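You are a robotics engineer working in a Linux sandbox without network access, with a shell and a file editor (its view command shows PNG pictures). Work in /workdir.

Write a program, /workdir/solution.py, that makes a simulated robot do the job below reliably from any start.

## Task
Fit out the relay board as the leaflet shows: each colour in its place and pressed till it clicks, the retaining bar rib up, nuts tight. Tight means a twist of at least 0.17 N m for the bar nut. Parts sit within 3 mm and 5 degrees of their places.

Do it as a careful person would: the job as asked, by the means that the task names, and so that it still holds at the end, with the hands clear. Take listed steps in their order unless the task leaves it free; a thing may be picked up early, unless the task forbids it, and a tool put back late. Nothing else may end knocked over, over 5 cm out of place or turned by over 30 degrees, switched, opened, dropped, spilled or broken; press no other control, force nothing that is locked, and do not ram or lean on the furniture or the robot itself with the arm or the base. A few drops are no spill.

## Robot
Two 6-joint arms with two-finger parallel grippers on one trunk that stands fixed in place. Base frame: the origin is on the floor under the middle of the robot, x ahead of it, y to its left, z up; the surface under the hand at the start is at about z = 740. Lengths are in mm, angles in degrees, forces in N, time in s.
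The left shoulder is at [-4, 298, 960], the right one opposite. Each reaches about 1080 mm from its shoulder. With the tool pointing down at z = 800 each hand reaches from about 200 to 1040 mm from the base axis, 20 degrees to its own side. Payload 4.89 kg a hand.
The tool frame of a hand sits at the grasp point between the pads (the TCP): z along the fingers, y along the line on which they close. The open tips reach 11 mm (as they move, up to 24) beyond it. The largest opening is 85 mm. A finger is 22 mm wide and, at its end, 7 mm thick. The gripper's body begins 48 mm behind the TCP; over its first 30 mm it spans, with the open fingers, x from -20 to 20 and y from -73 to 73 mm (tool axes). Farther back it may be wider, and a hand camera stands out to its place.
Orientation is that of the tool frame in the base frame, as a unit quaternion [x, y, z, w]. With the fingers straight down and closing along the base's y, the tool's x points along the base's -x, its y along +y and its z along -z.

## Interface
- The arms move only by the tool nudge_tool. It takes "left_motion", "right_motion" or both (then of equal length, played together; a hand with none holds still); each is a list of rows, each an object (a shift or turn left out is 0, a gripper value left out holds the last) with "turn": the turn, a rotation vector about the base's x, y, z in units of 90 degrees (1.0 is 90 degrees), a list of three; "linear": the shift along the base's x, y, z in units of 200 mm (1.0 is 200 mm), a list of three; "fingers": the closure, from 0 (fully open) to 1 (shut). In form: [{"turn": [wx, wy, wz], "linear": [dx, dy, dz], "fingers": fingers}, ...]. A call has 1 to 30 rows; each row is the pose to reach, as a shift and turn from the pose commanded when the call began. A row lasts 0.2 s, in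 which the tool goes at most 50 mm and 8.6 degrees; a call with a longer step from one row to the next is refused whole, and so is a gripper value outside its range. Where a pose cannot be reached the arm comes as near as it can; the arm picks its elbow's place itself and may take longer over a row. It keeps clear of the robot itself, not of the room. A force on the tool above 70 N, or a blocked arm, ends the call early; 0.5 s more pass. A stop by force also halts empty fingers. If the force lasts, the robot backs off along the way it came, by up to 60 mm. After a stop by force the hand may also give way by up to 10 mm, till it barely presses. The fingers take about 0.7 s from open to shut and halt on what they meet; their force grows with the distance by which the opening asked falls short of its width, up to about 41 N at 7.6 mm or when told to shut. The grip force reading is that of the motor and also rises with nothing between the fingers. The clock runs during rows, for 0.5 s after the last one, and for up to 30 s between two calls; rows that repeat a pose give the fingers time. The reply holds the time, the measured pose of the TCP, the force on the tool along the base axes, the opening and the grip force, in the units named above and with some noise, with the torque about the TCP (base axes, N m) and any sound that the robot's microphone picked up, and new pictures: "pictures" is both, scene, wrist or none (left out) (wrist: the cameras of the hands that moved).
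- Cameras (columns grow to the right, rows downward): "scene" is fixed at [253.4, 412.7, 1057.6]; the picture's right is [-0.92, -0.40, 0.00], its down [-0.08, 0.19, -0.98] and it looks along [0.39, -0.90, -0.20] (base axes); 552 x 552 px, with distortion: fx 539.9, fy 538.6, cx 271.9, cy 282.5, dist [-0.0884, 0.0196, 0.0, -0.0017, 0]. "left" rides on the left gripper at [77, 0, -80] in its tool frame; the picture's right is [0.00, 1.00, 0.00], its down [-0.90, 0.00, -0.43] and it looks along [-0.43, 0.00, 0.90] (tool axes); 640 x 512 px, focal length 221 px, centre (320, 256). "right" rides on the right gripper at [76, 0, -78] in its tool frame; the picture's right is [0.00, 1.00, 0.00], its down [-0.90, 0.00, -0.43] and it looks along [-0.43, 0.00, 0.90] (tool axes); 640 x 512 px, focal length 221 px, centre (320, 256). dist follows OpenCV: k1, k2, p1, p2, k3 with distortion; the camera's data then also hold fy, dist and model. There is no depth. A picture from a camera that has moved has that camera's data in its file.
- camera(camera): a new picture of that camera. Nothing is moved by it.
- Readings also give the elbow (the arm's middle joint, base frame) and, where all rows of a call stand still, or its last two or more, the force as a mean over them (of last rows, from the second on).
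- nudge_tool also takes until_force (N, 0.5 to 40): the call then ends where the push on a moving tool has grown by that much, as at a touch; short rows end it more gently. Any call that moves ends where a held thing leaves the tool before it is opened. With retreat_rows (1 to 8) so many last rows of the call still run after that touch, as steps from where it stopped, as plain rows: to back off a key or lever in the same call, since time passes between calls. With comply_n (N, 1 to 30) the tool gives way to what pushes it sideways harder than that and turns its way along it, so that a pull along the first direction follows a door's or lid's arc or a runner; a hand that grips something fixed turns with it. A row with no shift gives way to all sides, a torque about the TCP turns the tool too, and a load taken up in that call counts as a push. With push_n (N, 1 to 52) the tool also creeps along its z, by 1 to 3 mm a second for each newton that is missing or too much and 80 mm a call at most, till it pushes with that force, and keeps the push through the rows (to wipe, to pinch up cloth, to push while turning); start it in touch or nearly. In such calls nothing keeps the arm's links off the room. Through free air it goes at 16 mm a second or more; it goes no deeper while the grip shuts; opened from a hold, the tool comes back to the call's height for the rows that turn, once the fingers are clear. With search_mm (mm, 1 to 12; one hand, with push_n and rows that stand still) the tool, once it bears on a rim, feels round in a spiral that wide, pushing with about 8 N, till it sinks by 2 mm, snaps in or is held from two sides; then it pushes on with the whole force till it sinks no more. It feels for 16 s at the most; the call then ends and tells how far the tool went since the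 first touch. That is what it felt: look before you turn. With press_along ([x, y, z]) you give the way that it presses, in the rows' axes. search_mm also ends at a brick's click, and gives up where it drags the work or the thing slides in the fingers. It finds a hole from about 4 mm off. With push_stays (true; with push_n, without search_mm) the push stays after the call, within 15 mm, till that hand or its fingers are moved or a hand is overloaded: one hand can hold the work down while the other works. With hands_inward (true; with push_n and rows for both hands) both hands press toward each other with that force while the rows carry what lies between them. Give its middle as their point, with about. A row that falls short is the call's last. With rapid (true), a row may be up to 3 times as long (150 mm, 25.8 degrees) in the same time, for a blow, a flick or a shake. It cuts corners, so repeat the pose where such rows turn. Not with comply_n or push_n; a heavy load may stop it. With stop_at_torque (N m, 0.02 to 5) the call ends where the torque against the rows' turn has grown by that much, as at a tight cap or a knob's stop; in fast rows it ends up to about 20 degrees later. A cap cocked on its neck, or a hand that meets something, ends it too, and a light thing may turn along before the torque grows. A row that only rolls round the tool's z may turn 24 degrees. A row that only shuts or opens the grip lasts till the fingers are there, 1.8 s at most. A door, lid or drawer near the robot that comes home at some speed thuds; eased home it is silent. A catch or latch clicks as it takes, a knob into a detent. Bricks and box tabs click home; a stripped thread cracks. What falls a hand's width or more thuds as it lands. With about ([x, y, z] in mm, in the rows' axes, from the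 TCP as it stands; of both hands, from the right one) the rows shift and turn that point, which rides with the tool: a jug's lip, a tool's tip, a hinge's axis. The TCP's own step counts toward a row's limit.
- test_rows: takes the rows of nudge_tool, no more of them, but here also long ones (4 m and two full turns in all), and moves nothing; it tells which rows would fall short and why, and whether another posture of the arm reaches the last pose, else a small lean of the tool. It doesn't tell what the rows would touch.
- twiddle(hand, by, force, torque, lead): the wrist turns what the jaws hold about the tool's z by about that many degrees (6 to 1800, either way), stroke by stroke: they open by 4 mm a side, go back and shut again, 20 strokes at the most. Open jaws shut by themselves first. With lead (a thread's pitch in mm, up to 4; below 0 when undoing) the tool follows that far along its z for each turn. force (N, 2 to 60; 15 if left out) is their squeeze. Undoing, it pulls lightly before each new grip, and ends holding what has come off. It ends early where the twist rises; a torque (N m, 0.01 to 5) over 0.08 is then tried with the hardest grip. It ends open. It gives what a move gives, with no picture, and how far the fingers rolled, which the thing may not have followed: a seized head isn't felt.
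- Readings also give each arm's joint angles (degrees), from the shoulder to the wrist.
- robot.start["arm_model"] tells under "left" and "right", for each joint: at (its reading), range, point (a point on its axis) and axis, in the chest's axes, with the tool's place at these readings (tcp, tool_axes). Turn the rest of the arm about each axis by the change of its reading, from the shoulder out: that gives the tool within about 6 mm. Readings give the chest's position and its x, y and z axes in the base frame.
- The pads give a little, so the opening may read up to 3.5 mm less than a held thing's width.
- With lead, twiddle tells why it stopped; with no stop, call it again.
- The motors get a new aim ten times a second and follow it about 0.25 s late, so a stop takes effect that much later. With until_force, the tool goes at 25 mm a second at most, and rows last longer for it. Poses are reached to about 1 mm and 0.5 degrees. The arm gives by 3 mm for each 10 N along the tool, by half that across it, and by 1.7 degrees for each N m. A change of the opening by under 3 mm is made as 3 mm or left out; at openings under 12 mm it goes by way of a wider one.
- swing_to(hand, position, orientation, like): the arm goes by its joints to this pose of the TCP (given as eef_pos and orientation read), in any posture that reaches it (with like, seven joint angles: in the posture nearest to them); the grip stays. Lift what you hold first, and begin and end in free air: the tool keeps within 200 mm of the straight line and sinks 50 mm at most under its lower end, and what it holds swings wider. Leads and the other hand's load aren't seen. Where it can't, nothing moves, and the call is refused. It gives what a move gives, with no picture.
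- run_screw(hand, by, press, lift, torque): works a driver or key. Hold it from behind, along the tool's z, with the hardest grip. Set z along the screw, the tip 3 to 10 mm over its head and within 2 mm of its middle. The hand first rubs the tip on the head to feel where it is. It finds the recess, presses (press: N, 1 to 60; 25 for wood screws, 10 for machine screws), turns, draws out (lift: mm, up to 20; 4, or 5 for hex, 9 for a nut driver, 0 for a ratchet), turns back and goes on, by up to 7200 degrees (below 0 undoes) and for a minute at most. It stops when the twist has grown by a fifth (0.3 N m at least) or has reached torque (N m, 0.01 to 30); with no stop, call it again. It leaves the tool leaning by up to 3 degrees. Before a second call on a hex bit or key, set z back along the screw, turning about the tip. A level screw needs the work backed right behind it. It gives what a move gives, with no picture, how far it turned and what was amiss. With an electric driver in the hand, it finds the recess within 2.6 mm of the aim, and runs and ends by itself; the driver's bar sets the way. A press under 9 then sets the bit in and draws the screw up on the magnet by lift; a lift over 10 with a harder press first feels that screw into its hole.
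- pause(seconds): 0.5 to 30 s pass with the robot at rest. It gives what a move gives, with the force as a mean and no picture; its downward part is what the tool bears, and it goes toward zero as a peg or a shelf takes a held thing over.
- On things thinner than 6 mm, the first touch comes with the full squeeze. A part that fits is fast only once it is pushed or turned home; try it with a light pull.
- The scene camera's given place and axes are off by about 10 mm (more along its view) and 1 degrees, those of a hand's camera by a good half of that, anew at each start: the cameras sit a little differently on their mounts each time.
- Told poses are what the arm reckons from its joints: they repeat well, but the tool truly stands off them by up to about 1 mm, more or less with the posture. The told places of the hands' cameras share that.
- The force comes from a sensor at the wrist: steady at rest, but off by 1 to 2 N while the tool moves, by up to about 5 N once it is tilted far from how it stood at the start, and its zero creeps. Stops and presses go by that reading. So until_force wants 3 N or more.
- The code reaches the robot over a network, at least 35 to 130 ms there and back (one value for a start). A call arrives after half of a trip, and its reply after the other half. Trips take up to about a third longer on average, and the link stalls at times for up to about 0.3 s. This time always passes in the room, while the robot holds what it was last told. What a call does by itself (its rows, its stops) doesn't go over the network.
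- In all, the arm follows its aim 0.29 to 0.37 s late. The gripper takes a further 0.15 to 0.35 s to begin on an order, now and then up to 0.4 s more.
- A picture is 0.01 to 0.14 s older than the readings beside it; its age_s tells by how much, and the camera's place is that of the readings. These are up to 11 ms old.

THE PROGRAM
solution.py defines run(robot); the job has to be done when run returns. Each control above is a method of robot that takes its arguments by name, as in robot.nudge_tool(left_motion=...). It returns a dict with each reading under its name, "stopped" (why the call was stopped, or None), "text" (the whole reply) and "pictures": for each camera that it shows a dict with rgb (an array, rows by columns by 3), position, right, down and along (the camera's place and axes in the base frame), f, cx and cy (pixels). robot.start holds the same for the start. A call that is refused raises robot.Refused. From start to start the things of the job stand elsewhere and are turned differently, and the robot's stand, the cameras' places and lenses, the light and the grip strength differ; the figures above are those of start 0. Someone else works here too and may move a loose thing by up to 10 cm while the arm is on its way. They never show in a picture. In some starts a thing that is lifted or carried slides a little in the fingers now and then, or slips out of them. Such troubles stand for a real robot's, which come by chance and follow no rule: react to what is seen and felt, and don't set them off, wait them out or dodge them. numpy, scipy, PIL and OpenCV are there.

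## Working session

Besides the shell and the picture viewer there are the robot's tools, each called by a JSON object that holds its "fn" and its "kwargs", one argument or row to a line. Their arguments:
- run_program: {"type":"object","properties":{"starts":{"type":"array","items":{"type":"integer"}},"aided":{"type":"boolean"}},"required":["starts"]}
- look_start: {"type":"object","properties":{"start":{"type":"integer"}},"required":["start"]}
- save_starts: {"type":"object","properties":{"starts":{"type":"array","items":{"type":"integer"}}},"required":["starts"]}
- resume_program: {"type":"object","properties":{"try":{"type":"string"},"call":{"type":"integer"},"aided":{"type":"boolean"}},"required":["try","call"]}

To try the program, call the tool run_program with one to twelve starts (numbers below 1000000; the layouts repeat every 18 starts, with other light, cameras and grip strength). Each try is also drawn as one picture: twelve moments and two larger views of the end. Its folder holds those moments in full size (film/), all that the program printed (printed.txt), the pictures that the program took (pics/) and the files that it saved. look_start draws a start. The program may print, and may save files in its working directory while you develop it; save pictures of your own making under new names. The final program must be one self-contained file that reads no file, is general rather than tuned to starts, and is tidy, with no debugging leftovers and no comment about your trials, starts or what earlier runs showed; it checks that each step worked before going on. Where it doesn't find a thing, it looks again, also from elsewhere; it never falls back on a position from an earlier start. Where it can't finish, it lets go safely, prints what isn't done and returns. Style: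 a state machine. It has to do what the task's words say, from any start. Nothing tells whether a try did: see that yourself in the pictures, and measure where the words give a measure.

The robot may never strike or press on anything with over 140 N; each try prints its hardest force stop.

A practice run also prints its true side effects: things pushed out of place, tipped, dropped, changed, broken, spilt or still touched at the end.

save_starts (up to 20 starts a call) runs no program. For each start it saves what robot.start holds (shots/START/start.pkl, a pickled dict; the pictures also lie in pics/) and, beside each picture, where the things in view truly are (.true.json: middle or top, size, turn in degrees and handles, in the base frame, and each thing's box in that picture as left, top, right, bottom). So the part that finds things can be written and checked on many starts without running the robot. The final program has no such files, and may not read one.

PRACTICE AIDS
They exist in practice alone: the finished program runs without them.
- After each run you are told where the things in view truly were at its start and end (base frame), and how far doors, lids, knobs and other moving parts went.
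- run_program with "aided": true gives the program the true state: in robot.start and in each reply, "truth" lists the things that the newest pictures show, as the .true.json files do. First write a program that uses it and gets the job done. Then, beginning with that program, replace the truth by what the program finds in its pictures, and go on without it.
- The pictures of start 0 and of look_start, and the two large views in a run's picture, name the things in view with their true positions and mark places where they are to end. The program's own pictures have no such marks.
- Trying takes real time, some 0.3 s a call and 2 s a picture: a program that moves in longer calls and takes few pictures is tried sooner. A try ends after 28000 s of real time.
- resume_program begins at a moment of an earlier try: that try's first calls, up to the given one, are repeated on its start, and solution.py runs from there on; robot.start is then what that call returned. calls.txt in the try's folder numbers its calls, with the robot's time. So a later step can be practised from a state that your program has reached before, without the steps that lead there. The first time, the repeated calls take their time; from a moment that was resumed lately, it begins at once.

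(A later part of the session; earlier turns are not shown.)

```bash
cd /workdir; cat dev/src/30_view.py dev/src/40_board.py dev/src/45_colour.py
```

```text
# ------------------------------------------------------------------------------------- views

def sample(image, pixels, fill=0.0):
    """An image's values at fractional pixels of any shape."""
    flat = pixels.reshape(-1, 2).astype(np.float32)
    padded = np.pad(flat, ((0, 1024 - len(flat) % 1024), (0, 0))).reshape(-1, 1024, 2)
    values = cv2.remap(image, padded, None, cv2.INTER_LINEAR, borderValue=(fill,) * 4)
    return values.reshape(-1, *image.shape[2:])[:len(flat)].reshape(
        pixels.shape[:-1] + image.shape[2:])


def fill_hull(image, pixels, value):
    """Paint the convex hull of fractional pixels."""
    hull = cv2.convexHull(np.round(np.clip(pixels, -5000, 5000) * 16).astype(np.int32))
    cv2.fillConvexPoly(image, hull, value, cv2.LINE_8, 4)


def disc(radius):
    size = 2 * int(round(radius)) + 1
    return cv2.getStructuringElement(cv2.MORPH_ELLIPSE, (size, size))


class View:
    """A picture from a hand camera, with the pose of the tool that carried it."""

    def __init__(self, picture, tool, mount, opening, palette=None):
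        self.pixels = np.asarray(picture['rgb'], np.uint8)
        self.focal = picture['f']
        self.centre = np.array([picture['cx'], picture['cy']]) - 0.5
        self.tool, self.opening, self.palette = tool, opening, palette
        self.ranges = None
        self.set_mount(mount)

    def set_mount(self, mount):
        """Place the camera on the tool, and work out which pixels the hand leaves free."""
        self.camera = self.tool @ mount
        self.eye = origin(self.camera)
        hand = np.zeros(self.pixels.shape[:2], np.uint8)
        for solid in finger_solids(self.opening) + body_solids(self.opening):
            fill_hull(hand, self.project(place(self.tool, np.vstack(solid))), 1)
        self.free = 1 - cv2.dilate(hand, disc(4)).astype(np.float32)

    def project(self, points, camera=None):
        camera = self.camera if camera is None else camera
        local = (points - origin(camera)) @ camera[:3, :3]
        return self.focal * local[..., :2] / np.maximum(local[..., 2:], 1.0) + self.centre

    def hide_behind(self, things):
        """From now on nothing is seen in or behind these things.  Each is a shape, its pose, and
        whether what lies before it is to be left out as well."""
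        ranges, rays = np.full(self.free.shape, 1e4, np.float32), self.rays
        for shape, pose, wholly in things:
            patch = np.zeros(self.free.shape, np.uint8)
            fill_hull(patch, self.project(place(pose, shape.corners)), 1)
            local = place(invert(pose), np.vstack([self.eye, self.eye + rays[patch > 0]]))
            depth = shape.cast(local[0], local[1:])[0]
            depth[np.isfinite(depth) & wholly] = 1
            ranges[patch > 0] = np.minimum(ranges[patch > 0], np.where(depth > 0, depth, 1e4))
        self.ranges = cv2.erode(ranges, disc(1)) - 2

    def sees(self, points):
        pixels = self.project(points)
        seen = sample(self.free, pixels) > 0.99
        if self.ranges is not None:
            seen &= length(points - self.eye) < sample(self.ranges, np.round(pixels))
        return seen

    @property
    def rays(self):
        """The direction in which each pixel looks."""
        rows, columns = np.indices(self.free.shape, np.float32)
        local = np.stack([columns - self.centre[0], rows - self.centre[1], 0 * rows + self.focal], -1)
        return unit(local) @ self.camera[:3, :3].T

    @property
    def rgb(self):
        return self.pixels.astype(np.float32)

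    @property
    def smooth(self):
        return cv2.GaussianBlur(self.rgb, (0, 0), 0.7)

    @functools.lru_cache(6)
    def tones(self):
        """The picture on a scale on which edges count alike in light and in shade."""
        tones = np.sqrt(self.smooth / self.palette.white + 0.02)
        return 2.5 * tones - 1.5 * tones.mean(-1, keepdims=True)

    @functools.lru_cache(24)
    def likeness(self, colour):
        return self.palette.likeness(self.smooth, colour).astype(np.float32)

    @functools.lru_cache(6)
    def part_maps(self, colour):
        """How much each pixel looks like a colour, and how little like the table."""
        return cv2.merge([self.likeness(colour), 1 - self.likeness('table')])


# ------------------------------------------------------------------------------------- board
# The board's frame lies on the middle of its face, with x toward the relays and y to the left.

TABLE_LEVEL = 740.0      # as told; it is measured before anything is taken
BOARD_HEIGHT = 14.0
BOARD_HALF = (77.0, 130.0)
CIRCUIT_HALF = (70.0, 118.0)
RIM_HEIGHT, RIM_WIDTH = 6.5, 3.2
RIM_REFLECTION = 4.0     # the rims seem to reach this far into the glossy face
STUD_HEIGHT = 62.0
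STUDS = [np.array([42.2, y, 0.0]) for y in (108.0, -108.0)]


@dataclass
class Socket:
    name: str
    centre: np.ndarray
    half: tuple


SOCKETS = [Socket(f'{letter}{k + 1}', np.array([x, ((count - 1) / 2 - k) * pitch, 0]), half)
           for letter, count, x, pitch, half in (('K', 4, 42.2, 48.0, (15.0, 11.9)),
                                                 ('F', 3, -4.7, 55.0, (8.1, 13.0)),
                                                 ('X', 4, -47.4, 52.0, (8.8, 13.2)))
           for k in range(count)]


def guess_board(views, middle, span, level, cell):
    """The likeliest pose of the board, and how well its green face matches there."""
    steps = np.arange(-span, span + 1, cell)
    points = np.stack(np.meshgrid(middle[0] + steps, middle[1] + steps, [level]), -1)[:, :, 0]
    total, seen = 0.0, 0.0
    for view in views:
        pixels = view.project(points)
        red, green, blue = np.moveaxis(sample(view.rgb, pixels), -1, 0)
        weight = sample(view.free, pixels) * (green > 30) / length(points - view.eye) ** 4
        total, seen = total + weight * (green - (red + blue) / 2) / (green + 10), seen + weight
    greenness = total / np.maximum(seen, 1e-20)
    greenness[seen == 0] = np.median(greenness[seen > 0])
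    greenness = np.clip(greenness, -0.05, 0.5).astype(np.float32)
    half = int(160 / cell)
    best = np.full(greenness.shape, -1.0)
    best_angle = np.zeros(greenness.shape)
    for angle in np.arange(-180.0, 180.0, cell):
        pattern = np.full((2 * half + 1,) * 2, 0.13, np.float32)
        layers = [(rectangle(*BOARD_HALF), 0.0), (rectangle(*CIRCUIT_HALF), 0.35)]
        for socket in SOCKETS:
            layers += [(rectangle(*socket.half) + socket.centre, 0.0),
                       (rectangle(*np.subtract(socket.half, 4.5)) + socket.centre, 0.3)]
        for outline, value in layers:
            fill_hull(pattern, place(turn(Z, angle), outline)[:, :2] / cell + half, value)
        padded = np.pad(greenness, half, constant_values=np.median(greenness))
        match = cv2.matchTemplate(padded, cv2.GaussianBlur(pattern, (0, 0), 1.0),
                                  cv2.TM_CCOEFF_NORMED)
        best_angle[match > best] = angle
        best = np.maximum(best, match)
    index = np.unravel_index(best.argmax(), best.shape)
    return shift(*points[index]) @ turn(Z, best_angle[index]), best[index]


def match_socket(view, board, socket, reach):
    """The pixel of an empty socket's middle, and how well the picture matches there."""
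    pose, fine = board @ shift(*socket.centre), 6
    inner = np.subtract(socket.half, RIM_WIDTH)
    rings = [place(pose, rectangle(*half, z)) for half in (socket.half, inner)
             for z in (-RIM_REFLECTION, RIM_HEIGHT)]
    pixels = view.project(np.array(rings))
    low = np.floor(pixels.min((0, 1))).astype(int) - 3
    size = np.ceil(pixels.max((0, 1))).astype(int) + 4 - low
    window = (slice(low[1] - reach, low[1] + size[1] + reach),
              slice(low[0] - reach, low[0] + size[0] + reach))
    if (low < reach).any() or (low + size + reach > view.free.shape[::-1]).any() \
            or view.free[window].min() < 1:
        return None, 0.0
    outer_foot, outer_top, inner_foot, inner_top = (pixels - low + 0.5) * fine - 0.5
    pattern = np.ones(size[::-1] * fine, np.float32)
    for first, second, shade in ((outer_foot, outer_top, 0.0), (inner_foot, inner_top, 0.0),
                                 (outer_top, inner_top, 0.4)):
        for k in range(4):
            fill_hull(pattern, np.array([first[k - 1], first[k], second[k], second[k - 1]]), shade)
    pattern = cv2.GaussianBlur(cv2.resize(pattern, size, interpolation=cv2.INTER_AREA), (0, 0), 1.2)
    match = cv2.matchTemplate(np.float32(view.pixels[window][..., 1]), pattern, cv2.TM_CCOEFF_NORMED)
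    row, column = np.unravel_index(match.argmax(), match.shape)
    if not (0 < row < 2 * reach and 0 < column < 2 * reach):
        return None, 0.0
    peak = [at + 0.5 * (before - after) / (before - 2 * top + after) for at, (before, top, after)
            in ((column, match[row, column - 1:column + 2]), (row, match[row - 1:row + 2, column]))]
    return view.project(origin(pose) + Z * RIM_HEIGHT / 2) + peak - reach, match.max()


def socket_sightings(view, board, reach):
    """The empty sockets that a view shows well: their middles on the board, and their pixels."""
    matches = [(socket, *match_socket(view, board, socket, reach)) for socket in SOCKETS]
    good = [(socket.centre + Z * RIM_HEIGHT / 2, pixel) for socket, pixel, quality in matches
            if quality > 0.6]
    return np.reshape([g[0] for g in good], (-1, 3)), np.reshape([g[1] for g in good], (-1, 2))


def board_in_view(view, board, reach=7):
    """The board's pose as one view has it, and on how many sockets that rests."""
    for reach in (reach, 3):
        points, pixels = socket_sightings(view, board, reach)
        if len(points) < 4:
            return board, 0

        def moved(change, start=board):
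            return start @ shift(*change[:3]) @ turn(Z, change[3])

        fit = least_squares(lambda c: (view.project(place(moved(c), points)) - pixels).ravel(),
                            np.zeros(4), loss='cauchy', f_scale=0.7)
        board = moved(fit.x)
    return board, int((length(fit.fun.reshape(-1, 2)) < 1.5).sum())


def board_near(view, board):
    """The same where the board's place is known only roughly, and its turn not at all."""
    guess, _ = guess_board([view], origin(board), 190, origin(board)[2], 2.0)
    return best_fit(board_in_view(view, guess @ turn(Z, angle)) for angle in (0, 180))


def calibrate(views, boards, mount, level=None):
    """The camera's mount and the board's pose that agree best with all views of the sockets,
    and with the board's level if that has been felt."""
    board, start = boards[0], mount
    for _ in range(3):
        sightings = [socket_sightings(view, own, 3) for view, own in zip(views, boards)]

        def moved(change, mount=mount, board=board):
            return (mount @ shift(*change[:3]) @ spin(change[3:6]),
                    board @ shift(*change[6:9]) @ turn(Z, change[9]))

        def errors(change):
            seat, pose = moved(change)
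            misses = [(view.project(place(pose, points), view.tool @ seat) - pixels).ravel()
                      for view, (points, pixels) in zip(views, sightings)]
            felt = np.full(30, 0.0 if level is None else origin(pose)[2] - level)
            return np.concatenate(misses + [(origin(seat) - origin(start)) / 40, felt])

        fit = least_squares(errors, np.zeros(10), loss='soft_l1', f_scale=0.4)
        mount, board = moved(fit.x)
        for view in views:
            view.set_mount(mount)
        boards = [board] * len(views)
    return mount, board


# ----------------------------------------------------------------------------------- colours

HUES = {'red': 3.0, 'brown': 22.0, 'orange': 24.0, 'yellow': 45.0, 'green': 110.0, 'blue': 221.0}
TABLE_COLOUR = np.array([0.878, 1.0, 0.905])


def ramp(value, zero, one):
    return np.clip((value - zero) / (one - zero), 0, 1)


def chroma(rgb):
    """Hue and colourfulness as a complex number; glare changes neither."""
    red, green, blue = np.moveaxis(rgb, -1, 0)
    return red - (green + blue) / 2 + 0.866j * (green - blue)


class Palette:
    """Tells colours apart in the light of the day, which the table round the board shows."""

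    def __init__(self, views, board):
        x, y = grid(np.arange(-200.0, 170, 8), np.arange(-300.0, 300, 8))
        points = place(board, np.c_[x, y, 0 * x - BOARD_HEIGHT][(abs(x) > 95) | (abs(y) > 150)])
        table = np.median(np.vstack([sample(view.rgb, view.project(points[view.sees(points)]))
                                     for view in views]), 0)
        self.white = (table / TABLE_COLOUR).astype(np.float32)

    def likeness(self, rgb, colour):
        """How much each pixel looks like a colour, from 0 to 1."""
        rgb = rgb / self.white
        light, colourful = rgb.mean(-1), chroma(rgb)
        tint = colourful / (light + 0.01)
        noise = 0.008 / (light + 0.02)
        if colour == 'table':
            off = abs(tint - chroma(TABLE_COLOUR) / TABLE_COLOUR.mean())
            return ramp(off - noise, 0.075, 0.035) * ramp(light, 0.22, 0.36)
        if colour == 'white':
            return ramp(abs(tint - (0.065 + 0.085j)), 0.095, 0.05) * ramp(light, 0.35, 0.55)
        if colour not in HUES:
            dark, bright = {'black': (-1, 0.72), 'grey': (0.5, 1.7), 'metal': (0.35, 9)}[colour]
            return (ramp(abs(tint) - noise, 0.08, 0.035) * ramp(light - dark, 0, 0.15)
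                    * ramp(bright - light, 0, 0.15))
        off = abs(wrap(np.degrees(np.angle(colourful)) - HUES[colour]))
        like = ramp(off, 15, 8) * ramp(abs(tint), 0.17, 0.28)
        vivid = ramp(np.maximum(abs(tint) / 0.85, abs(colourful) / 0.66), 0.88, 1.1)
        return like * {'orange': vivid, 'brown': 1 - vivid}.get(colour, 1)
```

```bash
cd /workdir; cat dev/src/50_parts.py dev/src/52_fit.py
```

```text
# ------------------------------------------------------------------------------------- parts
# A part's frame lies on the middle of its underside as it is fitted: z up, and y across its
# wide side.

def prism(outline, low, high):
    return outline + Z * low, outline + Z * high


class Shape:
    """Convex solids, each either in the part's own colour or in some other."""

    def __init__(self, own, other=()):
        self.solids = list(own) + list(other)
        self.own = np.arange(len(self.solids)) < len(own)
        self.corners = np.vstack([np.vstack(solid) for solid in self.solids])
        self.middle = (self.corners.min(0) + self.corners.max(0)) / 2
        self.radius = length(self.corners - self.middle).max()
        self.planes, edges = [], []
        for low, high in self.solids:
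            outward = unit(np.cross(np.roll(low, -1, 0) - low, Z))
            self.planes.append((np.vstack([outward, -Z, Z]),
                                np.r_[dot(outward, low), -low[0, 2], high[0, 2]]))
            for k in range(len(low)):
                for a, b, faces in ((low[k - 1], low[k], (outward[k - 1], -Z)),
                                    (high[k - 1], high[k], (outward[k - 1], Z)),
                                    (low[k], high[k], (outward[k - 1], outward[k]))):
                    count = round(length(b - a) / max(2.0, self.radius / 30))
                    edges += [(a + (b - a) * (n + 0.5) / count, unit(b - a), *faces)
                              for n in range(count)]
        self.edges = np.array(edges)
        self.surface = np.vstack([skin(*solid, 3.0) for solid in self.solids])
        self.probes = np.vstack([self.corners, self.surface[::len(self.surface) // 60]])

    def cast(self, eye, points):
        """Where the rays from an eye through points first meet the shape (1 is at the point),
        and which solid they meet."""
        depths = []
        for normals, offsets in self.planes:
            rate = (points - eye) @ normals.T + 1e-9
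            reach = (offsets - normals @ eye) / rate
            enter = np.where(rate < 0, reach, -np.inf).max(1)
            depths.append(np.where(enter < np.where(rate > 0, reach, np.inf).min(1), enter, np.inf))
        return np.min(depths, 0), np.argmin(depths, 0)

    def visible_edges(self, eye):
        """Points on the outline and on the sharp edges that an eye sees, and their directions."""
        points, along, first, second = np.moveaxis(self.edges, 1, 0)
        facing = np.array([dot(eye - points, first), dot(eye - points, second)]) > 0
        drawn = (facing[0] != facing[1]) | facing.all(0) & (dot(first, second) < 0.5)
        drawn[drawn] = self.cast(eye, points[drawn])[0] > 1 - 0.4 / length(eye - self.middle)
        return points[drawn], along[drawn]


@dataclass(eq=False)
class Kind:
    name: str
    shape: Shape
    size: tuple          # width along x and y of what the fingers hold, and the height of its top
    grip_from: float     # the height at which that begins
    tips: float          # the height of the fingertips on it while it is fitted
    rating: float        # what a true sighting of it is rated at the least
    round: bool = False
    reversible: bool = False

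    def middle(self, pose):
        return place(pose, self.shape.middle[None])[..., 0, :]

    def rests(self):
        """The poses in which it can rest on a level face, with its middle over the origin, and
        for each the turn after which it looks the same."""
        ways = [(X, 0, 180), (Y, -90, 360), (X, 90, 360), (X, 180, 180)]
        if self.round:
            ways = [(X, 0, 0), (Y, -90, 180)] if self.reversible else [(X, 0, 0), ways[1], (X, 180, 0)]
        return [(self.standing(turn(axis, angle)), period) for axis, angle, period in ways]

    def standing(self, attitude):
        """Its pose in an attitude, with its middle over the origin and its lowest corner level with that."""
        pose = attitude @ shift(*-self.shape.middle)
        return shift(z=-place(pose, self.shape.corners)[:, 2].min()) @ pose

    def turns(self):
        """The turns about its own z after which it looks the same."""
        return turn(Z, np.arange(0.0, 360, 15 if self.round else 180))

    def readings(self, pose):
        """The poses that a sighting may stand for: either end of a reversible part is a top."""
        if not self.reversible:
            return [pose]
        ways = [pose, pose @ shift(z=self.size[2]) @ turn(X, 180)]
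        return sorted((way for way in ways if way[2, 2] > -0.6), key=lambda way: -way[2, 2])


def block(width, depth, low, high):
    return prism(rectangle(width / 2, depth / 2), low, high)


def hole(diameter, depth, x=0.0):
    return prism(circle(diameter / 2, sides=8) + X * x, -0.05, depth + 0.05)


BAR_WIDTH, PLATE_THICKNESS = 24.0, 5.0
RELAY = Kind('relay', Shape([block(21, 28, 7, 40.5)], [block(17, 23.5, 0, 7)]),
             size=(21.0, 28.0, 40.5), grip_from=7.0, tips=19.0, rating=1.08)
FUSE = Kind('fuse', Shape([block(13, 25, 7, 26.5)], [block(9.5, 20, 0, 7)]),
            size=(13.0, 25.0, 26.5), grip_from=7.0, tips=12.0, rating=1.0)
TERMINAL = Kind('terminal', Shape([block(16, 23, 7, 23.5), block(11, 20, 0, 7)],
                                  [block(11.1, 15, 1, 6), block(3.4, 19, 23, 23.55)]),
                size=(16.0, 23.0, 23.5), grip_from=7.0, tips=11.0, rating=0.85)
PILLAR = Kind('pillar', Shape([prism(circle(8), 0, 45)], [hole(6.6, 45)]),
              size=(16.0, 16.0, 45.0), grip_from=0.0, tips=24.0, rating=0.95, round=True, reversible=True)
NUT = Kind('nut', Shape([prism(circle(12.2), 5, 16), prism(circle(8), 0, 5)], [hole(5.4, 16)]),
           size=(24.4, 24.4, 16.0), grip_from=5.0, tips=3.0, rating=0.8, round=True)
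BAR = Kind('bar', Shape([block(240, BAR_WIDTH, 0, PLATE_THICKNESS), block(140, 14, PLATE_THICKNESS, 14)],
                        [hole(8, PLATE_THICKNESS, x) for x in (-108, 108)]),
           size=(140.0, 14.0, 14.0), grip_from=PLATE_THICKNESS, tips=6.5, rating=0.85)
SLAB = Shape([prism(rectangle(*BOARD_HALF), -BOARD_HEIGHT, 0)])
BOARD_SHAPE = Shape(SLAB.solids
                    + [prism(rectangle(*s.half) + s.centre, 0, RIM_HEIGHT) for s in SOCKETS]
                    + [prism(circle(3.5, sides=8) + stud, 0, STUD_HEIGHT) for stud in STUDS])


@dataclass(eq=False)
class Step:
    """A part that the leaflet asks for, and its place on the board."""
    name: str
    kind: Kind
    colour: str
    place: np.ndarray
    entry: float         # how far above its place it first meets the board

    def __str__(self):
        return f'{self.colour} {self.kind.name} {self.name}'


def leaflet():
    """The leaflet's steps, in their order."""
    plugs = ([(RELAY, colour) for colour in ('orange', 'blue', 'blue', 'orange')]
             + [(FUSE, colour) for colour in ('red', 'yellow', 'brown')]
             + [(TERMINAL, colour) for colour in ('green', 'green', 'grey', 'green')])
    steps = [Step('in ' + socket.name, kind, colour,
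                  shift(*socket.centre) @ turn(Z, 90 * (kind is RELAY)), RIM_HEIGHT)
             for socket, (kind, colour) in zip(SOCKETS, plugs)]
    studs = list(zip(('on the left stud', 'on the right stud'), STUDS))
    steps += [Step(name, PILLAR, 'white', shift(*stud), STUD_HEIGHT) for name, stud in studs]
    level = PILLAR.size[2]
    steps += [Step('on the pillars', BAR, 'metal', shift(STUDS[0][0], 0, level) @ turn(Z, 90),
                   STUD_HEIGHT - level)]
    level += PLATE_THICKNESS
    return steps + [Step(name, NUT, 'black', shift(*stud + Z * level), STUD_HEIGHT - level)
                    for name, stud in studs]


# ---------------------------------------------------------------------- finding parts in views

class Match:
    """Rates poses of a part against one view, by edges and by colours.  What is visible is
    worked out once, so the poses must be near the one that is given."""

    # What the part's colour, and any colour but the table's, count for: round the part, on its
    # other solids and on its own.
    COLOUR_WEIGHTS = np.array([[-1.0, -0.4], [-0.5, 1.0], [1.0, 0.0]])

    def __init__(self, view, kind, colour, pose):
        self.view, self.maps, self.tones = view, view.part_maps(colour), view.tones()
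        shape = kind.shape
        eye = place(invert(pose), view.eye[None])[0]
        points, along = shape.visible_edges(eye)
        seen = view.sees(place(pose, points))
        self.edges = points[seen]
        run = (view.project(place(pose, self.edges + along[seen]))
               - view.project(place(pose, self.edges)))
        self.across = 0.8 * unit(run)[:, ::-1] * [1, -1]
        self.edge_weights = length(run) / max(length(run).sum(), 1e-9)

        ahead = unit(shape.middle - eye)
        first = unit(np.cross(ahead, np.eye(3)[abs(ahead).argmin()] if kind is not BAR else X))
        axes = np.array([first, np.cross(ahead, first)])
        flat = (shape.corners - eye) @ axes.T * (
            length(shape.middle - eye) / ((shape.corners - eye) @ ahead))[:, None]
        steps = [np.arange(low - 5, high + 5, 2.2) for low, high in zip(flat.min(0), flat.max(0))]
        points = shape.middle + np.stack(grid(*steps), -1) @ axes
        depth, solid = shape.cast(eye, points)
        hit = np.isfinite(depth)
        points[hit] = eye + (points[hit] - eye) * depth[hit, None]
        near = ndimage.binary_dilation(hit.reshape(len(steps[0]), -1), iterations=2).ravel()
        seen = near & view.sees(place(pose, points))
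        self.share = (hit & seen).sum() / hit.sum()
        self.points = points[seen]
        role = (1 * hit + (hit & shape.own[solid]))[seen]
        self.weights = self.COLOUR_WEIGHTS[role].ravel() / max((role > 0).sum(), 1)

    def edge_strength(self, poses):
        pixels = self.view.project(place(poses, self.edges))
        step = length(sample(self.tones, pixels + self.across) - sample(self.tones, pixels - self.across))
        return step / (step + 0.1) @ self.edge_weights

    def colour_fit(self, poses):
        values = sample(self.maps, self.view.project(place(poses, self.points)))
        return values.reshape(poses.shape[:-2] + (-1,)) @ self.weights

    def __call__(self, poses):
        return self.edge_strength(poses) + 0.7 * self.colour_fit(poses)


def rate(matches, poses):
    """The mean rating of poses over several views, each by how much of the part it shows."""
    return sum(match.share * match(poses) for match in matches) / max(
        sum(match.share for match in matches), 0.3)


def refine(views, kind, colour, pose, spread, axes=np.eye(4), rounds=9, ground=None):
    """Search round a pose for the best one that rests on the ground, if that is given.  The
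    spread tells how far to shift along the given axes and to turn about them."""
    random = np.random.default_rng(0)
    free = np.flatnonzero(spread)
    pivot = shift(*kind.middle(pose) - origin(axes)) @ axes
    count = 30 + 25 * len(free)

    def moved(values):
        change = np.zeros(values.shape[:-1] + (6,))
        change[..., free] = values
        return pivot @ shift(*change.T[:3]) @ spin(change[..., 3:]) @ invert(pivot) @ pose

    def merit(poses):
        gap = 0.0 if ground is None else ground.clearance(place(poses, kind.shape.probes))
        return rate(matches, poses) - 0.1 * np.maximum(-gap, 0) - 0.3 * ramp(gap, 8, 28)

    mean, cover = np.zeros(len(free)), np.diag(np.square(spread)[free]).astype(float)
    for step in range(rounds):
        if step % 3 == 0:
            matches = [Match(view, kind, colour, moved(mean)) for view in views]
        values = np.vstack([mean, random.multivariate_normal(mean, cover, count)])
        best = values[np.argsort(-merit(moved(values)))[:count // 7]]
        cover = 0.25 * cover + 0.75 * (best - mean).T @ (best - mean) / len(best)
        mean = best.mean(0)
    return moved(mean), float(merit(moved(mean)))


def best_fit(fits):
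    return max(fits, key=lambda fit: fit[1], default=(None, 0.0))


def flat_guesses(views, kind, colour, spot):
    """Poses of a part that rests flat near a spot, the best rated first."""
    x, y = grid(*[np.arange(-6.0, 7, 2)] * 2)
    guesses = []
    for rest, period in kind.rests:
        for yaw in np.arange(0, max(period, 1), 15):
            pose = shift(*spot) @ turn(Z, yaw) @ rest
            ratings = rate([Match(view, kind, colour, pose) for view in views], shift(x, y) @ pose)
            best = ratings.argmax()
            guesses.append((shift(x[best], y[best]) @ pose, ratings[best]))
    return [pose for pose, _ in sorted(guesses, key=lambda guess: -guess[1])]


def refine_flat(views, kind, colour, pose, distance, angle, rounds=9):
    """Refine the pose of a part that rests flat."""
    turning = 0 if kind.round and abs(pose[2, 2]) > 0.9 else angle
    return refine(views, kind, colour, pose, (distance, distance, 0, 0, 0, turning), rounds=rounds)


def refine_freely(views, kind, colour, pose, distance, angle, ground, rounds=9):
    """Refine the pose of a part that may lie at any slant."""
    angles = (angle, angle / 6, angle / 6) if kind is BAR else (angle, angle, angle * (not kind.round))
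    return refine(views, kind, colour, pose, (distance,) * 3 + angles, pose, rounds, ground)


def fit_flat(views, kind, colour, spot):
    """The best pose of a part that rests flat near a spot, and its rating."""
    pose, _ = best_fit(refine_flat(views[:2], kind, colour, guess, 1.5, 6, 4)
                       for guess in flat_guesses(views[:2], kind, colour, spot)[:5])
    return refine_flat(views, kind, colour, pose, 0.8, 2, 6)


def fit_freely(views, kind, colour, spot, ground):
    """The best pose of a part that lies anyhow on the ground near a spot, and its rating."""
    guesses = [guess for level in ground.levels_near(spot)
               for guess in flat_guesses(views[:3], kind, colour, np.r_[spot[:2], level])[:6]]
    pose, _ = best_fit(refine_freely(views[:3], kind, colour, guess, 3, 13, ground) for guess in guesses)
    return refine_freely(views, kind, colour, pose, 1, 4, ground)
```

```bash
cd /workdir; cat dev/src/55_map.py dev/src/60_plan.py
```

```text
# ------------------------------------------------------------------------------- the table top
# Maps have cells of 1 mm.  Their frame is the board's, lowered to the table.

MAP_LOW = np.array([-420, -560])
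MAP_SIZE = np.array([920, 1360])
CELL = 3                 # of the coarse maps
COARSE = np.moveaxis(np.indices(MAP_SIZE), 0, -1)[::CELL, ::CELL] + MAP_LOW
UNSEEN = 270
LEAFLET_SLOPE = 1.8
LEVELS = (0, 3, 6, 10, 14, 18, 22, 27, 32, 38, 45, 52, 60, 70, 82, 96, 115, 140, 170, 210)


def footprint(points, margin=0):
    """The cells under the hull of some points."""
    cells = np.zeros(MAP_SIZE, np.uint8)
    fill_hull(cells, (points[:, :2] - MAP_LOW)[:, ::-1], 1)
    return cv2.dilate(cells, disc(margin)) > 0


def paint(heights, shape, pose):
    """Raise a map to the top of a shape."""
    corners = place(pose, shape.corners)[:, :2]
    low = np.clip(np.floor(corners.min(0)).astype(int) - MAP_LOW, 0, MAP_SIZE - 1)
    high = np.clip(np.ceil(corners.max(0)).astype(int) - MAP_LOW, 0, MAP_SIZE - 1) + 1
    x, y = grid(*[np.arange(a, b) for a, b in zip(low, high)])
    far = 1e6
    eye = np.r_[corners.mean(0), far]
    depth = shape.cast(place(invert(pose), eye[None])[0],
                       place(invert(pose), np.c_[x + MAP_LOW[0], y + MAP_LOW[1], 0 * x]))[0]
    heights[x, y] = np.maximum(heights[x, y], np.clip(np.round(far * (1 - depth)), 0, UNSEEN))


class TableMap:
    """How high things on the table can be at the most: nothing stands where a camera has seen
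    through to the bare table."""

    def __init__(self, table):
        self.table = table
        self.heights = np.full(MAP_SIZE, UNSEEN, np.int16)
        self.bare = np.zeros(MAP_SIZE, bool)

    def homography(self, view, level):
        """From the map's columns and rows at a level to a view's pixels."""
        lens = np.array([[view.focal, 0, view.centre[0], 0], [0, view.focal, view.centre[1], 0],
                         [0, 0, 1, 0]])
        cells = np.array([[0, 1, MAP_LOW[0]], [1, 0, MAP_LOW[1]], [0, 0, level], [0, 0, 1]])
        return lens @ invert(view.camera) @ self.table @ cells

    def to_map(self, view, mask, level):
        return cv2.warpPerspective(mask, self.homography(view, level), tuple(MAP_SIZE[::-1]),
                                   flags=cv2.INTER_NEAREST | cv2.WARP_INVERSE_MAP) > 0

    def update(self, view, known):
        """Lower the map where a view shows bare table, and raise it where the view shows
        something that neither the map nor the known heights account for."""
        height = view.eye[2] - origin(self.table)[2]
        levels = [level for level in LEVELS if level < height - 25]
        usable = (view.free > 0.99) & (-view.rays[..., 2] > max(height / 480, 0.4))
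        table = view.likeness('table')
        clear = cv2.medianBlur((usable & (table > 0.85)).astype(np.uint8), 3)
        patches = ndimage.label(cv2.morphologyEx(clear, cv2.MORPH_OPEN, disc(1)))[0]
        clear = ((patches > 0) & (np.bincount(patches.ravel())[patches] > 1500)).astype(np.uint8)
        for level in levels[::-1]:
            seen = self.to_map(view, clear, level)
            self.heights[seen & (self.heights > level)] = level
        self.bare |= seen
        standing = np.maximum(self.heights, known)
        hidden = np.zeros_like(clear)
        for level in levels:
            hidden |= cv2.warpPerspective((standing > level).astype(np.uint8),
                                          self.homography(view, level), clear.shape[::-1],
                                          flags=cv2.INTER_NEAREST)
        new = usable & (table < 0.2) & (cv2.dilate(hidden, disc(4)) == 0)
        new = cv2.morphologyEx(new.astype(np.uint8), cv2.MORPH_OPEN, disc(3))
        for level in levels if new.any() else ():
            if 0 < level <= PILLAR.size[2]:
                self.heights[self.to_map(view, new, level) & (self.heights < level)] = level

    def find_bounds(self):
        """Work out the table's front edge, the walls beside it and the foot of the leaflets."""
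        x, y = (np.arange(size) + low for size, low in zip(MAP_SIZE, MAP_LOW))
        self.front = x[self.bare.sum(1) > 100][0]
        rows = self.bare[(x > self.front) & (x < 150)]
        right, left = y[rows.argmax(1)], y[::-1][rows[:, ::-1].argmax(1)]
        self.walls = tuple(
            np.median(edge) + 12 * side if np.percentile(abs(edge - np.median(edge)), 70) < 3
            else 5000.0 * side for edge, side in ((right, -1), (left, 1)))
        covered = ~ndimage.maximum_filter1d(self.bare, 61, axis=0, origin=-30) & (x > 120)[:, None]
        foot = ndimage.median_filter(x[covered.argmax(0)], 101)
        self.ceiling = np.where(x[:, None] > foot, 8 + LEAFLET_SLOPE * (x[:, None] - foot), UNSEEN)
        inside = (y > np.median(right)) & (y < np.median(left))
        self.open_top = (x[:, None] > self.front) & (x[:, None] < foot) & inside
        beside = (y < self.walls[0] + 16) | (y > self.walls[1] - 16)
        self.ceiling[(x[:, None] < self.front + 3) | beside] = 0
        self.ceiling = np.minimum(self.ceiling, UNSEEN).astype(np.int16)


def evidence(views, table, colour, levels):
    """Coarse maps of how much the views agree on a colour at each of some levels."""
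    layers = []
    for level in levels:
        points = place(table, np.dstack([COARSE, np.full(COARSE.shape[:2], level)]))
        total, seen = 0.0, (520.0 / 200) ** -4
        for view in views:
            weight = view.sees(points) * (length(points - view.eye) / 200) ** -4
            total = total + weight * sample(view.likeness(colour), view.project(points))
            seen = seen + weight
        layers.append(total / seen)
    return np.array(layers, np.float32)


def spots_in(found, reach):
    """Yields the middles of the blobs in a coarse map with their strength, the strongest first."""
    while True:
        strength = found.max()
        near = length(COARSE - COARSE.reshape(-1, 2)[found.argmax()]) < reach
        if strength < 0.25:
            return
        spot = COARSE[near & (found > 0.7 * strength)].mean(0)
        found[near] = 0
        yield np.r_[spot, 0.0], strength


def views_of(views, point, count, radius=22.0):
    """The views that show a place best, and from different sides."""
    ring = point + circle(radius, sides=6)
    ranks = {view: length(view.eye - point) + 0.5 * length((view.eye - point)[:2])
             + 300 * (1 - view.sees(ring).mean()) for view in views if view.sees(point[None])[0]}
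    chosen = []
    while ranks and len(chosen) < count:
        chosen.append(min(ranks, key=ranks.get))
        del ranks[chosen[-1]]
        for view in ranks:
            ranks[view] += 100 * (unit(view.eye - point) @ unit(chosen[-1].eye - point) > 0.97)
    return chosen


def blobs(found, where):
    """What stands out in a coarse map in blobs of a part's size, in those cells of the map."""
    wide = cv2.morphologyEx(found, cv2.MORPH_OPEN, np.ones((1, 66 // CELL)))
    return (cv2.GaussianBlur(found, (0, 0), 4 / CELL) - wide) * where[::CELL, ::CELL]


def find_flat(views, table, kind, colour, where, count):
    """The poses of up to so many parts of a kind that rest flat on the table."""
    top = place(kind.rests[0 if kind.round else 1][0], kind.shape.corners)[:, 2].max()
    found = blobs(evidence(views, table, colour, (11, top - 2)).max(0), where)
    fits = []
    for spot, strength in itertools.islice(spots_in(found, kind.shape.radius), count + 7):
        if len(fits) >= count and strength < 0.6:
            break
        spot = origin(table @ shift(*spot))
        best = views_of(views, spot + Z * top / 2, 3)
        pose, rating = fit_flat(best, kind, colour, spot) if best else (None, 0.0)
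        if rating > kind.rating:
            fits.append((pose, rating))
            found[footprint(place(invert(table) @ pose, kind.shape.corners), 8)[::CELL, ::CELL]] = 0
    poses = []
    for pose, _ in sorted(fits, key=lambda fit: -fit[1]):
        if all(length(kind.middle(pose) - kind.middle(other)) > 14 for other in poses):
            poses.append(pose)
    return poses[:count]


def find_stray(views, ground, kind, colour, where):
    """The likeliest pose of a part that may have fallen onto anything, and its rating."""
    levels = np.arange(10, 80, 8)
    above = levels[:, None, None] - ground.heights[::CELL, ::CELL]
    layers = evidence(views, ground.table, colour, levels) * ((above > 5) & (above < 30))
    fits = []
    for spot, _ in itertools.islice(spots_in(blobs(layers.max(0), where), kind.shape.radius), 6):
        spot = origin(ground.table @ shift(*spot))
        best = views_of(views, np.r_[spot[:2], ground.levels_near(spot)[-1] + 15], 3)
        pose, rating = fit_freely(best, kind, colour, spot, ground) if best else (None, 0.0)
        if rating > 0 and where[ground.cells(kind.middle(pose)[None])[1]]:
            fits.append((pose, rating))
        if best_fit(fits)[1] > kind.rating:
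            break
    return best_fit(fits)


def find_bar(views, ground, where):
    """The bar's pose and its rating.  It may rest at a slant, or rolled onto an edge."""
    half, fits = 45, []
    for level in (9, 30, 52):
        found = evidence(views, ground.table, 'metal', (level + 1, level + 13)).max(0)
        best, best_angle = np.zeros(found.shape), np.zeros(found.shape)
        for angle in np.arange(0.0, 180, 2):
            pattern = np.zeros((2 * half + 1,) * 2, np.float32)
            for outline, value in ((rectangle(130, 26), -0.4), (rectangle(118, 12), 1.0)):
                fill_hull(pattern, place(turn(Z, angle), outline)[:, 1::-1] / CELL + half, value)
            match = cv2.filter2D(found, -1, pattern / (pattern > 0).sum()) * where[::CELL, ::CELL]
            best_angle[match > best] = angle
            best = np.maximum(best, match)
        for _ in range(3):
            peak = np.unravel_index(best.argmax(), best.shape)
            if best[peak] < 0.2 or best_fit(fits)[1] > BAR.rating:
                break
            pose = ground.table @ shift(*COARSE[peak], level) @ turn(Z, best_angle[peak])
            fits.append(fit_bar(views_of(views, origin(pose), 5, 110), pose, ground))
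            best[length(COARSE - COARSE[peak]) < 40] = 0
        if best_fit(fits)[1] > BAR.rating:
            break
    return best_fit(fits)


def fit_bar(views, pose, ground):
    """The best pose of the bar near a given one, rolled any way, and its rating."""
    along = pose[:3, 0]
    across = unit(np.cross(Z, along))
    plate = shift(z=PLATE_THICKNESS / 2)
    level = frame(along, across, np.cross(along, across), origin(pose @ plate))

    def fitted(guess, spread, rounds):
        pose, rating = refine(views, BAR, 'metal', guess, spread, guess, rounds, ground)
        return pose, rating - 0.5 * wrong_side_up(views, pose)

    fits = [fitted(pose, (5, 3, 5, 8, 2.5, 1.2), 9)]
    for rolls in ((0, 35, -35), (119, -119, 180)):
        guesses = [level @ turn(X, roll) @ invert(plate) for roll in rolls]
        fits += [fitted(guess, (5, 3, 5, 8, 2.5, 1.2), 9) for guess in guesses
                 if length(turn_between(guess, pose)) > 5]
        fits.append(fitted(best_fit(fits)[0], (1.5, 1, 1.5, 5, 0.7, 0.4), 12))
        if fits[-1][1] > BAR.rating + 0.1:
            return fits[-1]
    return best_fit(fits)


def wrong_side_up(views, pose):
    """Whether views belie a pose of the bar: the rib draws lines along it, and its underside is plain."""
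    x, y = np.meshgrid(np.arange(-60.0, 61, 3), np.arange(-8.0, 9))
    belied = []
    for view in views:
        facing = unit(view.eye - origin(pose)) @ pose[:3, 2]
        points = place(pose, np.stack([x, y, 0 * x + PLATE_THICKNESS * (facing > 0)], -1))
        tones = sample(view.tones().mean(-1), view.project(points))[:, view.sees(points).all(0)]
        if abs(facing) > 0.7 and tones.shape[1] > 8:
            lined = abs(np.median(2 * tones[2:-2] - tones[4:] - tones[:-4], 1)).max() > 0.02
            belied.append(lined != (facing > 0))
    return bool(belied) and all(belied)


# ---------------------------------------------------------------------------------- planning

SLACK = 2.0


class Space:
    """Heights over the table and the walls round it: tells where the hand and the arm fit."""

    def __init__(self, table, heights, walls, open_top=None):
        self.table, self.heights, self.walls, self.open_top = table, heights, walls, open_top
        self.level = origin(table)[2]
        self.grown = {}

    def cells(self, points):
        """Points in the table's frame, and the cells under them."""
        local = place(invert(self.table), points)
        cells = np.clip(np.round(local[..., :2] - MAP_LOW).astype(int), 0, MAP_SIZE - 1)
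        return local, (cells[..., 0], cells[..., 1])

    def room(self, points):
        """How far sets of points keep from other things, and from the edges of the open top."""
        cells = self.cells(points)[1]
        return [cv2.distanceTransform(free.astype(np.uint8), cv2.DIST_L2, 5)[cells].min(-1)
                for free in (self.heights <= 3, self.open_top)]

    def clearance(self, points):
        """How far sets of points keep above things; less than zero where they reach into them."""
        local, cells = self.cells(points)
        return (local[..., 2] - self.heights[cells]).min(-1)

    def levels_near(self, spot):
        """The levels of the faces near a spot, from the lowest up."""
        heights = self.heights[self.cells(spot + circle(8))[1]]
        return self.level + np.unique([heights.min(), heights.max()])

    def heights_within(self, radius):
        """The greatest height within a radius of each cell."""
        if radius not in self.grown:
            grown = self.heights
            for _ in range(int(radius // 5)):
                grown = cv2.dilate(grown, disc(5))
            self.grown[radius] = cv2.dilate(grown, disc(radius % 5))
        return self.grown[radius]

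    def holds(self, points, radius, headroom):
        """Whether all points of a set (the last axis but one) keep their distance."""
        local, cells = self.cells(points)
        above = local[..., 2] > self.heights_within(radius)[cells] + headroom
        inside = (local[..., 1] > self.walls[0] + radius) & (local[..., 1] < self.walls[1] - radius)
        return (above & inside).all(-1)

    def admits(self, arm, poses, opening, margin, load=None, slack=0.0):
        """Which tool poses the arm can take, with a margin round the fingers and their load."""
        if len(poses) == 0:
            return np.zeros(0, bool)
        fingers, body = hand_points(round(opening))
        headroom = 1.4 if margin < 8 else margin
        _, good, links = arm.solve(poses, slack)
        good[good] = self.holds(links[good], 50 - slack, 58 - slack)
        tests = [(body, margin + 4, min(margin + 3, 10)), (fingers, margin, headroom)]
        for points, radius, above in tests + ([] if load is None else [(load, margin, headroom)]):
            for stride in (13, 1):
                for some in np.array_split(np.flatnonzero(good), len(good) // 300 + 1):
                    good[some] = self.holds(place(poses[some], points[::stride]), radius, above)
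        return good


def route(arm, space, start, goal, openings, load=None):
    """Rows for a free way between two poses: up, across as low as will do, and down."""
    def raised(pose, height):
        return shift(z=max(space.level + height - origin(pose)[2], 0)) @ pose

    def across(first, second):
        poses = arm.trace(first, second, 12, 5)
        carried = [hand_points(round(opening))[0][::13] for opening in openings]
        lowest = place(poses, np.vstack(carried + ([] if load is None else [load[::5]])))[..., 2].min()
        ends = np.minimum(*[length((origin(poses) - origin(end))[:, :2]) for end in (start, goal)]) < 30
        return lowest > space.level + PILLAR.size[2] + 3 and all(
            space.admits(arm, some, opening, margin, load, SLACK).all()
            for opening in openings for some, margin in ((poses[ends], 1), (poses[~ends], 12)))

    def rows(*keys):
        keys = [start, *keys, goal]
        legs = [arm.trace(a, b, 45 if 0 < k < len(keys) - 2 else 28)
                for k, (a, b) in enumerate(zip(keys, keys[1:])) if not np.allclose(a, b)]
        return np.concatenate(legs) if legs else goal[None]

    heights = (75, 85, 95, 105, 115, 125, 140, 170, 210, 270)
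    for via_hub in (False, True):
        for height in heights:
            first, last = raised(start, height), raised(goal, height)
            upright = np.concatenate([arm.trace(start, first, 10), arm.trace(last, goal, 10)])
            _, good, links = arm.solve(upright, SLACK)
            if not good.all() or not space.holds(links + Z * 200, 42, 0).all():
                continue
            if not via_hub and across(first, last):
                return rows(first, last)
            for pull in (0.8, 0.6) if via_hub else ():
                middle = arm.blend(first, last, [0.5])[0]
                hub = upright_near(arm, middle, pull, space.level + height)
                if across(first, hub) and across(hub, last):
                    return rows(first, hub, last)
    return None


def upright_near(arm, pose, pull, height):
    """A pose with the tool straight down, drawn in from a given pose toward the arm's middle."""
    out = origin(pose) - arm.shoulder
    ahead = unit(unit(out * [1, 1, 0]) + (1 - pull) * 2 * X)
    spot = arm.shoulder + ahead * max(pull * length(out[:2]), 450)
    roll = -arm.side * arm.solve(pose)[0][5]
    bearing = math.degrees(math.atan2(ahead[1], ahead[0]) - math.asin(
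        arm.offset / length((spot - arm.shoulder)[:2])))
    return shift(spot[0], spot[1], height) @ turn(Z, bearing + roll) @ DOWN


def viewpoints(arm, target, *ranges):
    """Tool poses that show a target in the free part of the picture, with the distance, yaw, pitch
    and roll of each."""
    distance, yaw, pitch, roll = grid(*ranges)
    tools = turn(Z, yaw) @ turn(X, roll) @ turn(Y, -pitch) @ DOWN
    spots = origin(arm.mount) + distance[:, None] * unit(np.array([-0.2, 0.0, 1.0]))
    return shift(*target) @ tools @ shift(*-spots.T), distance, yaw, pitch, roll
```

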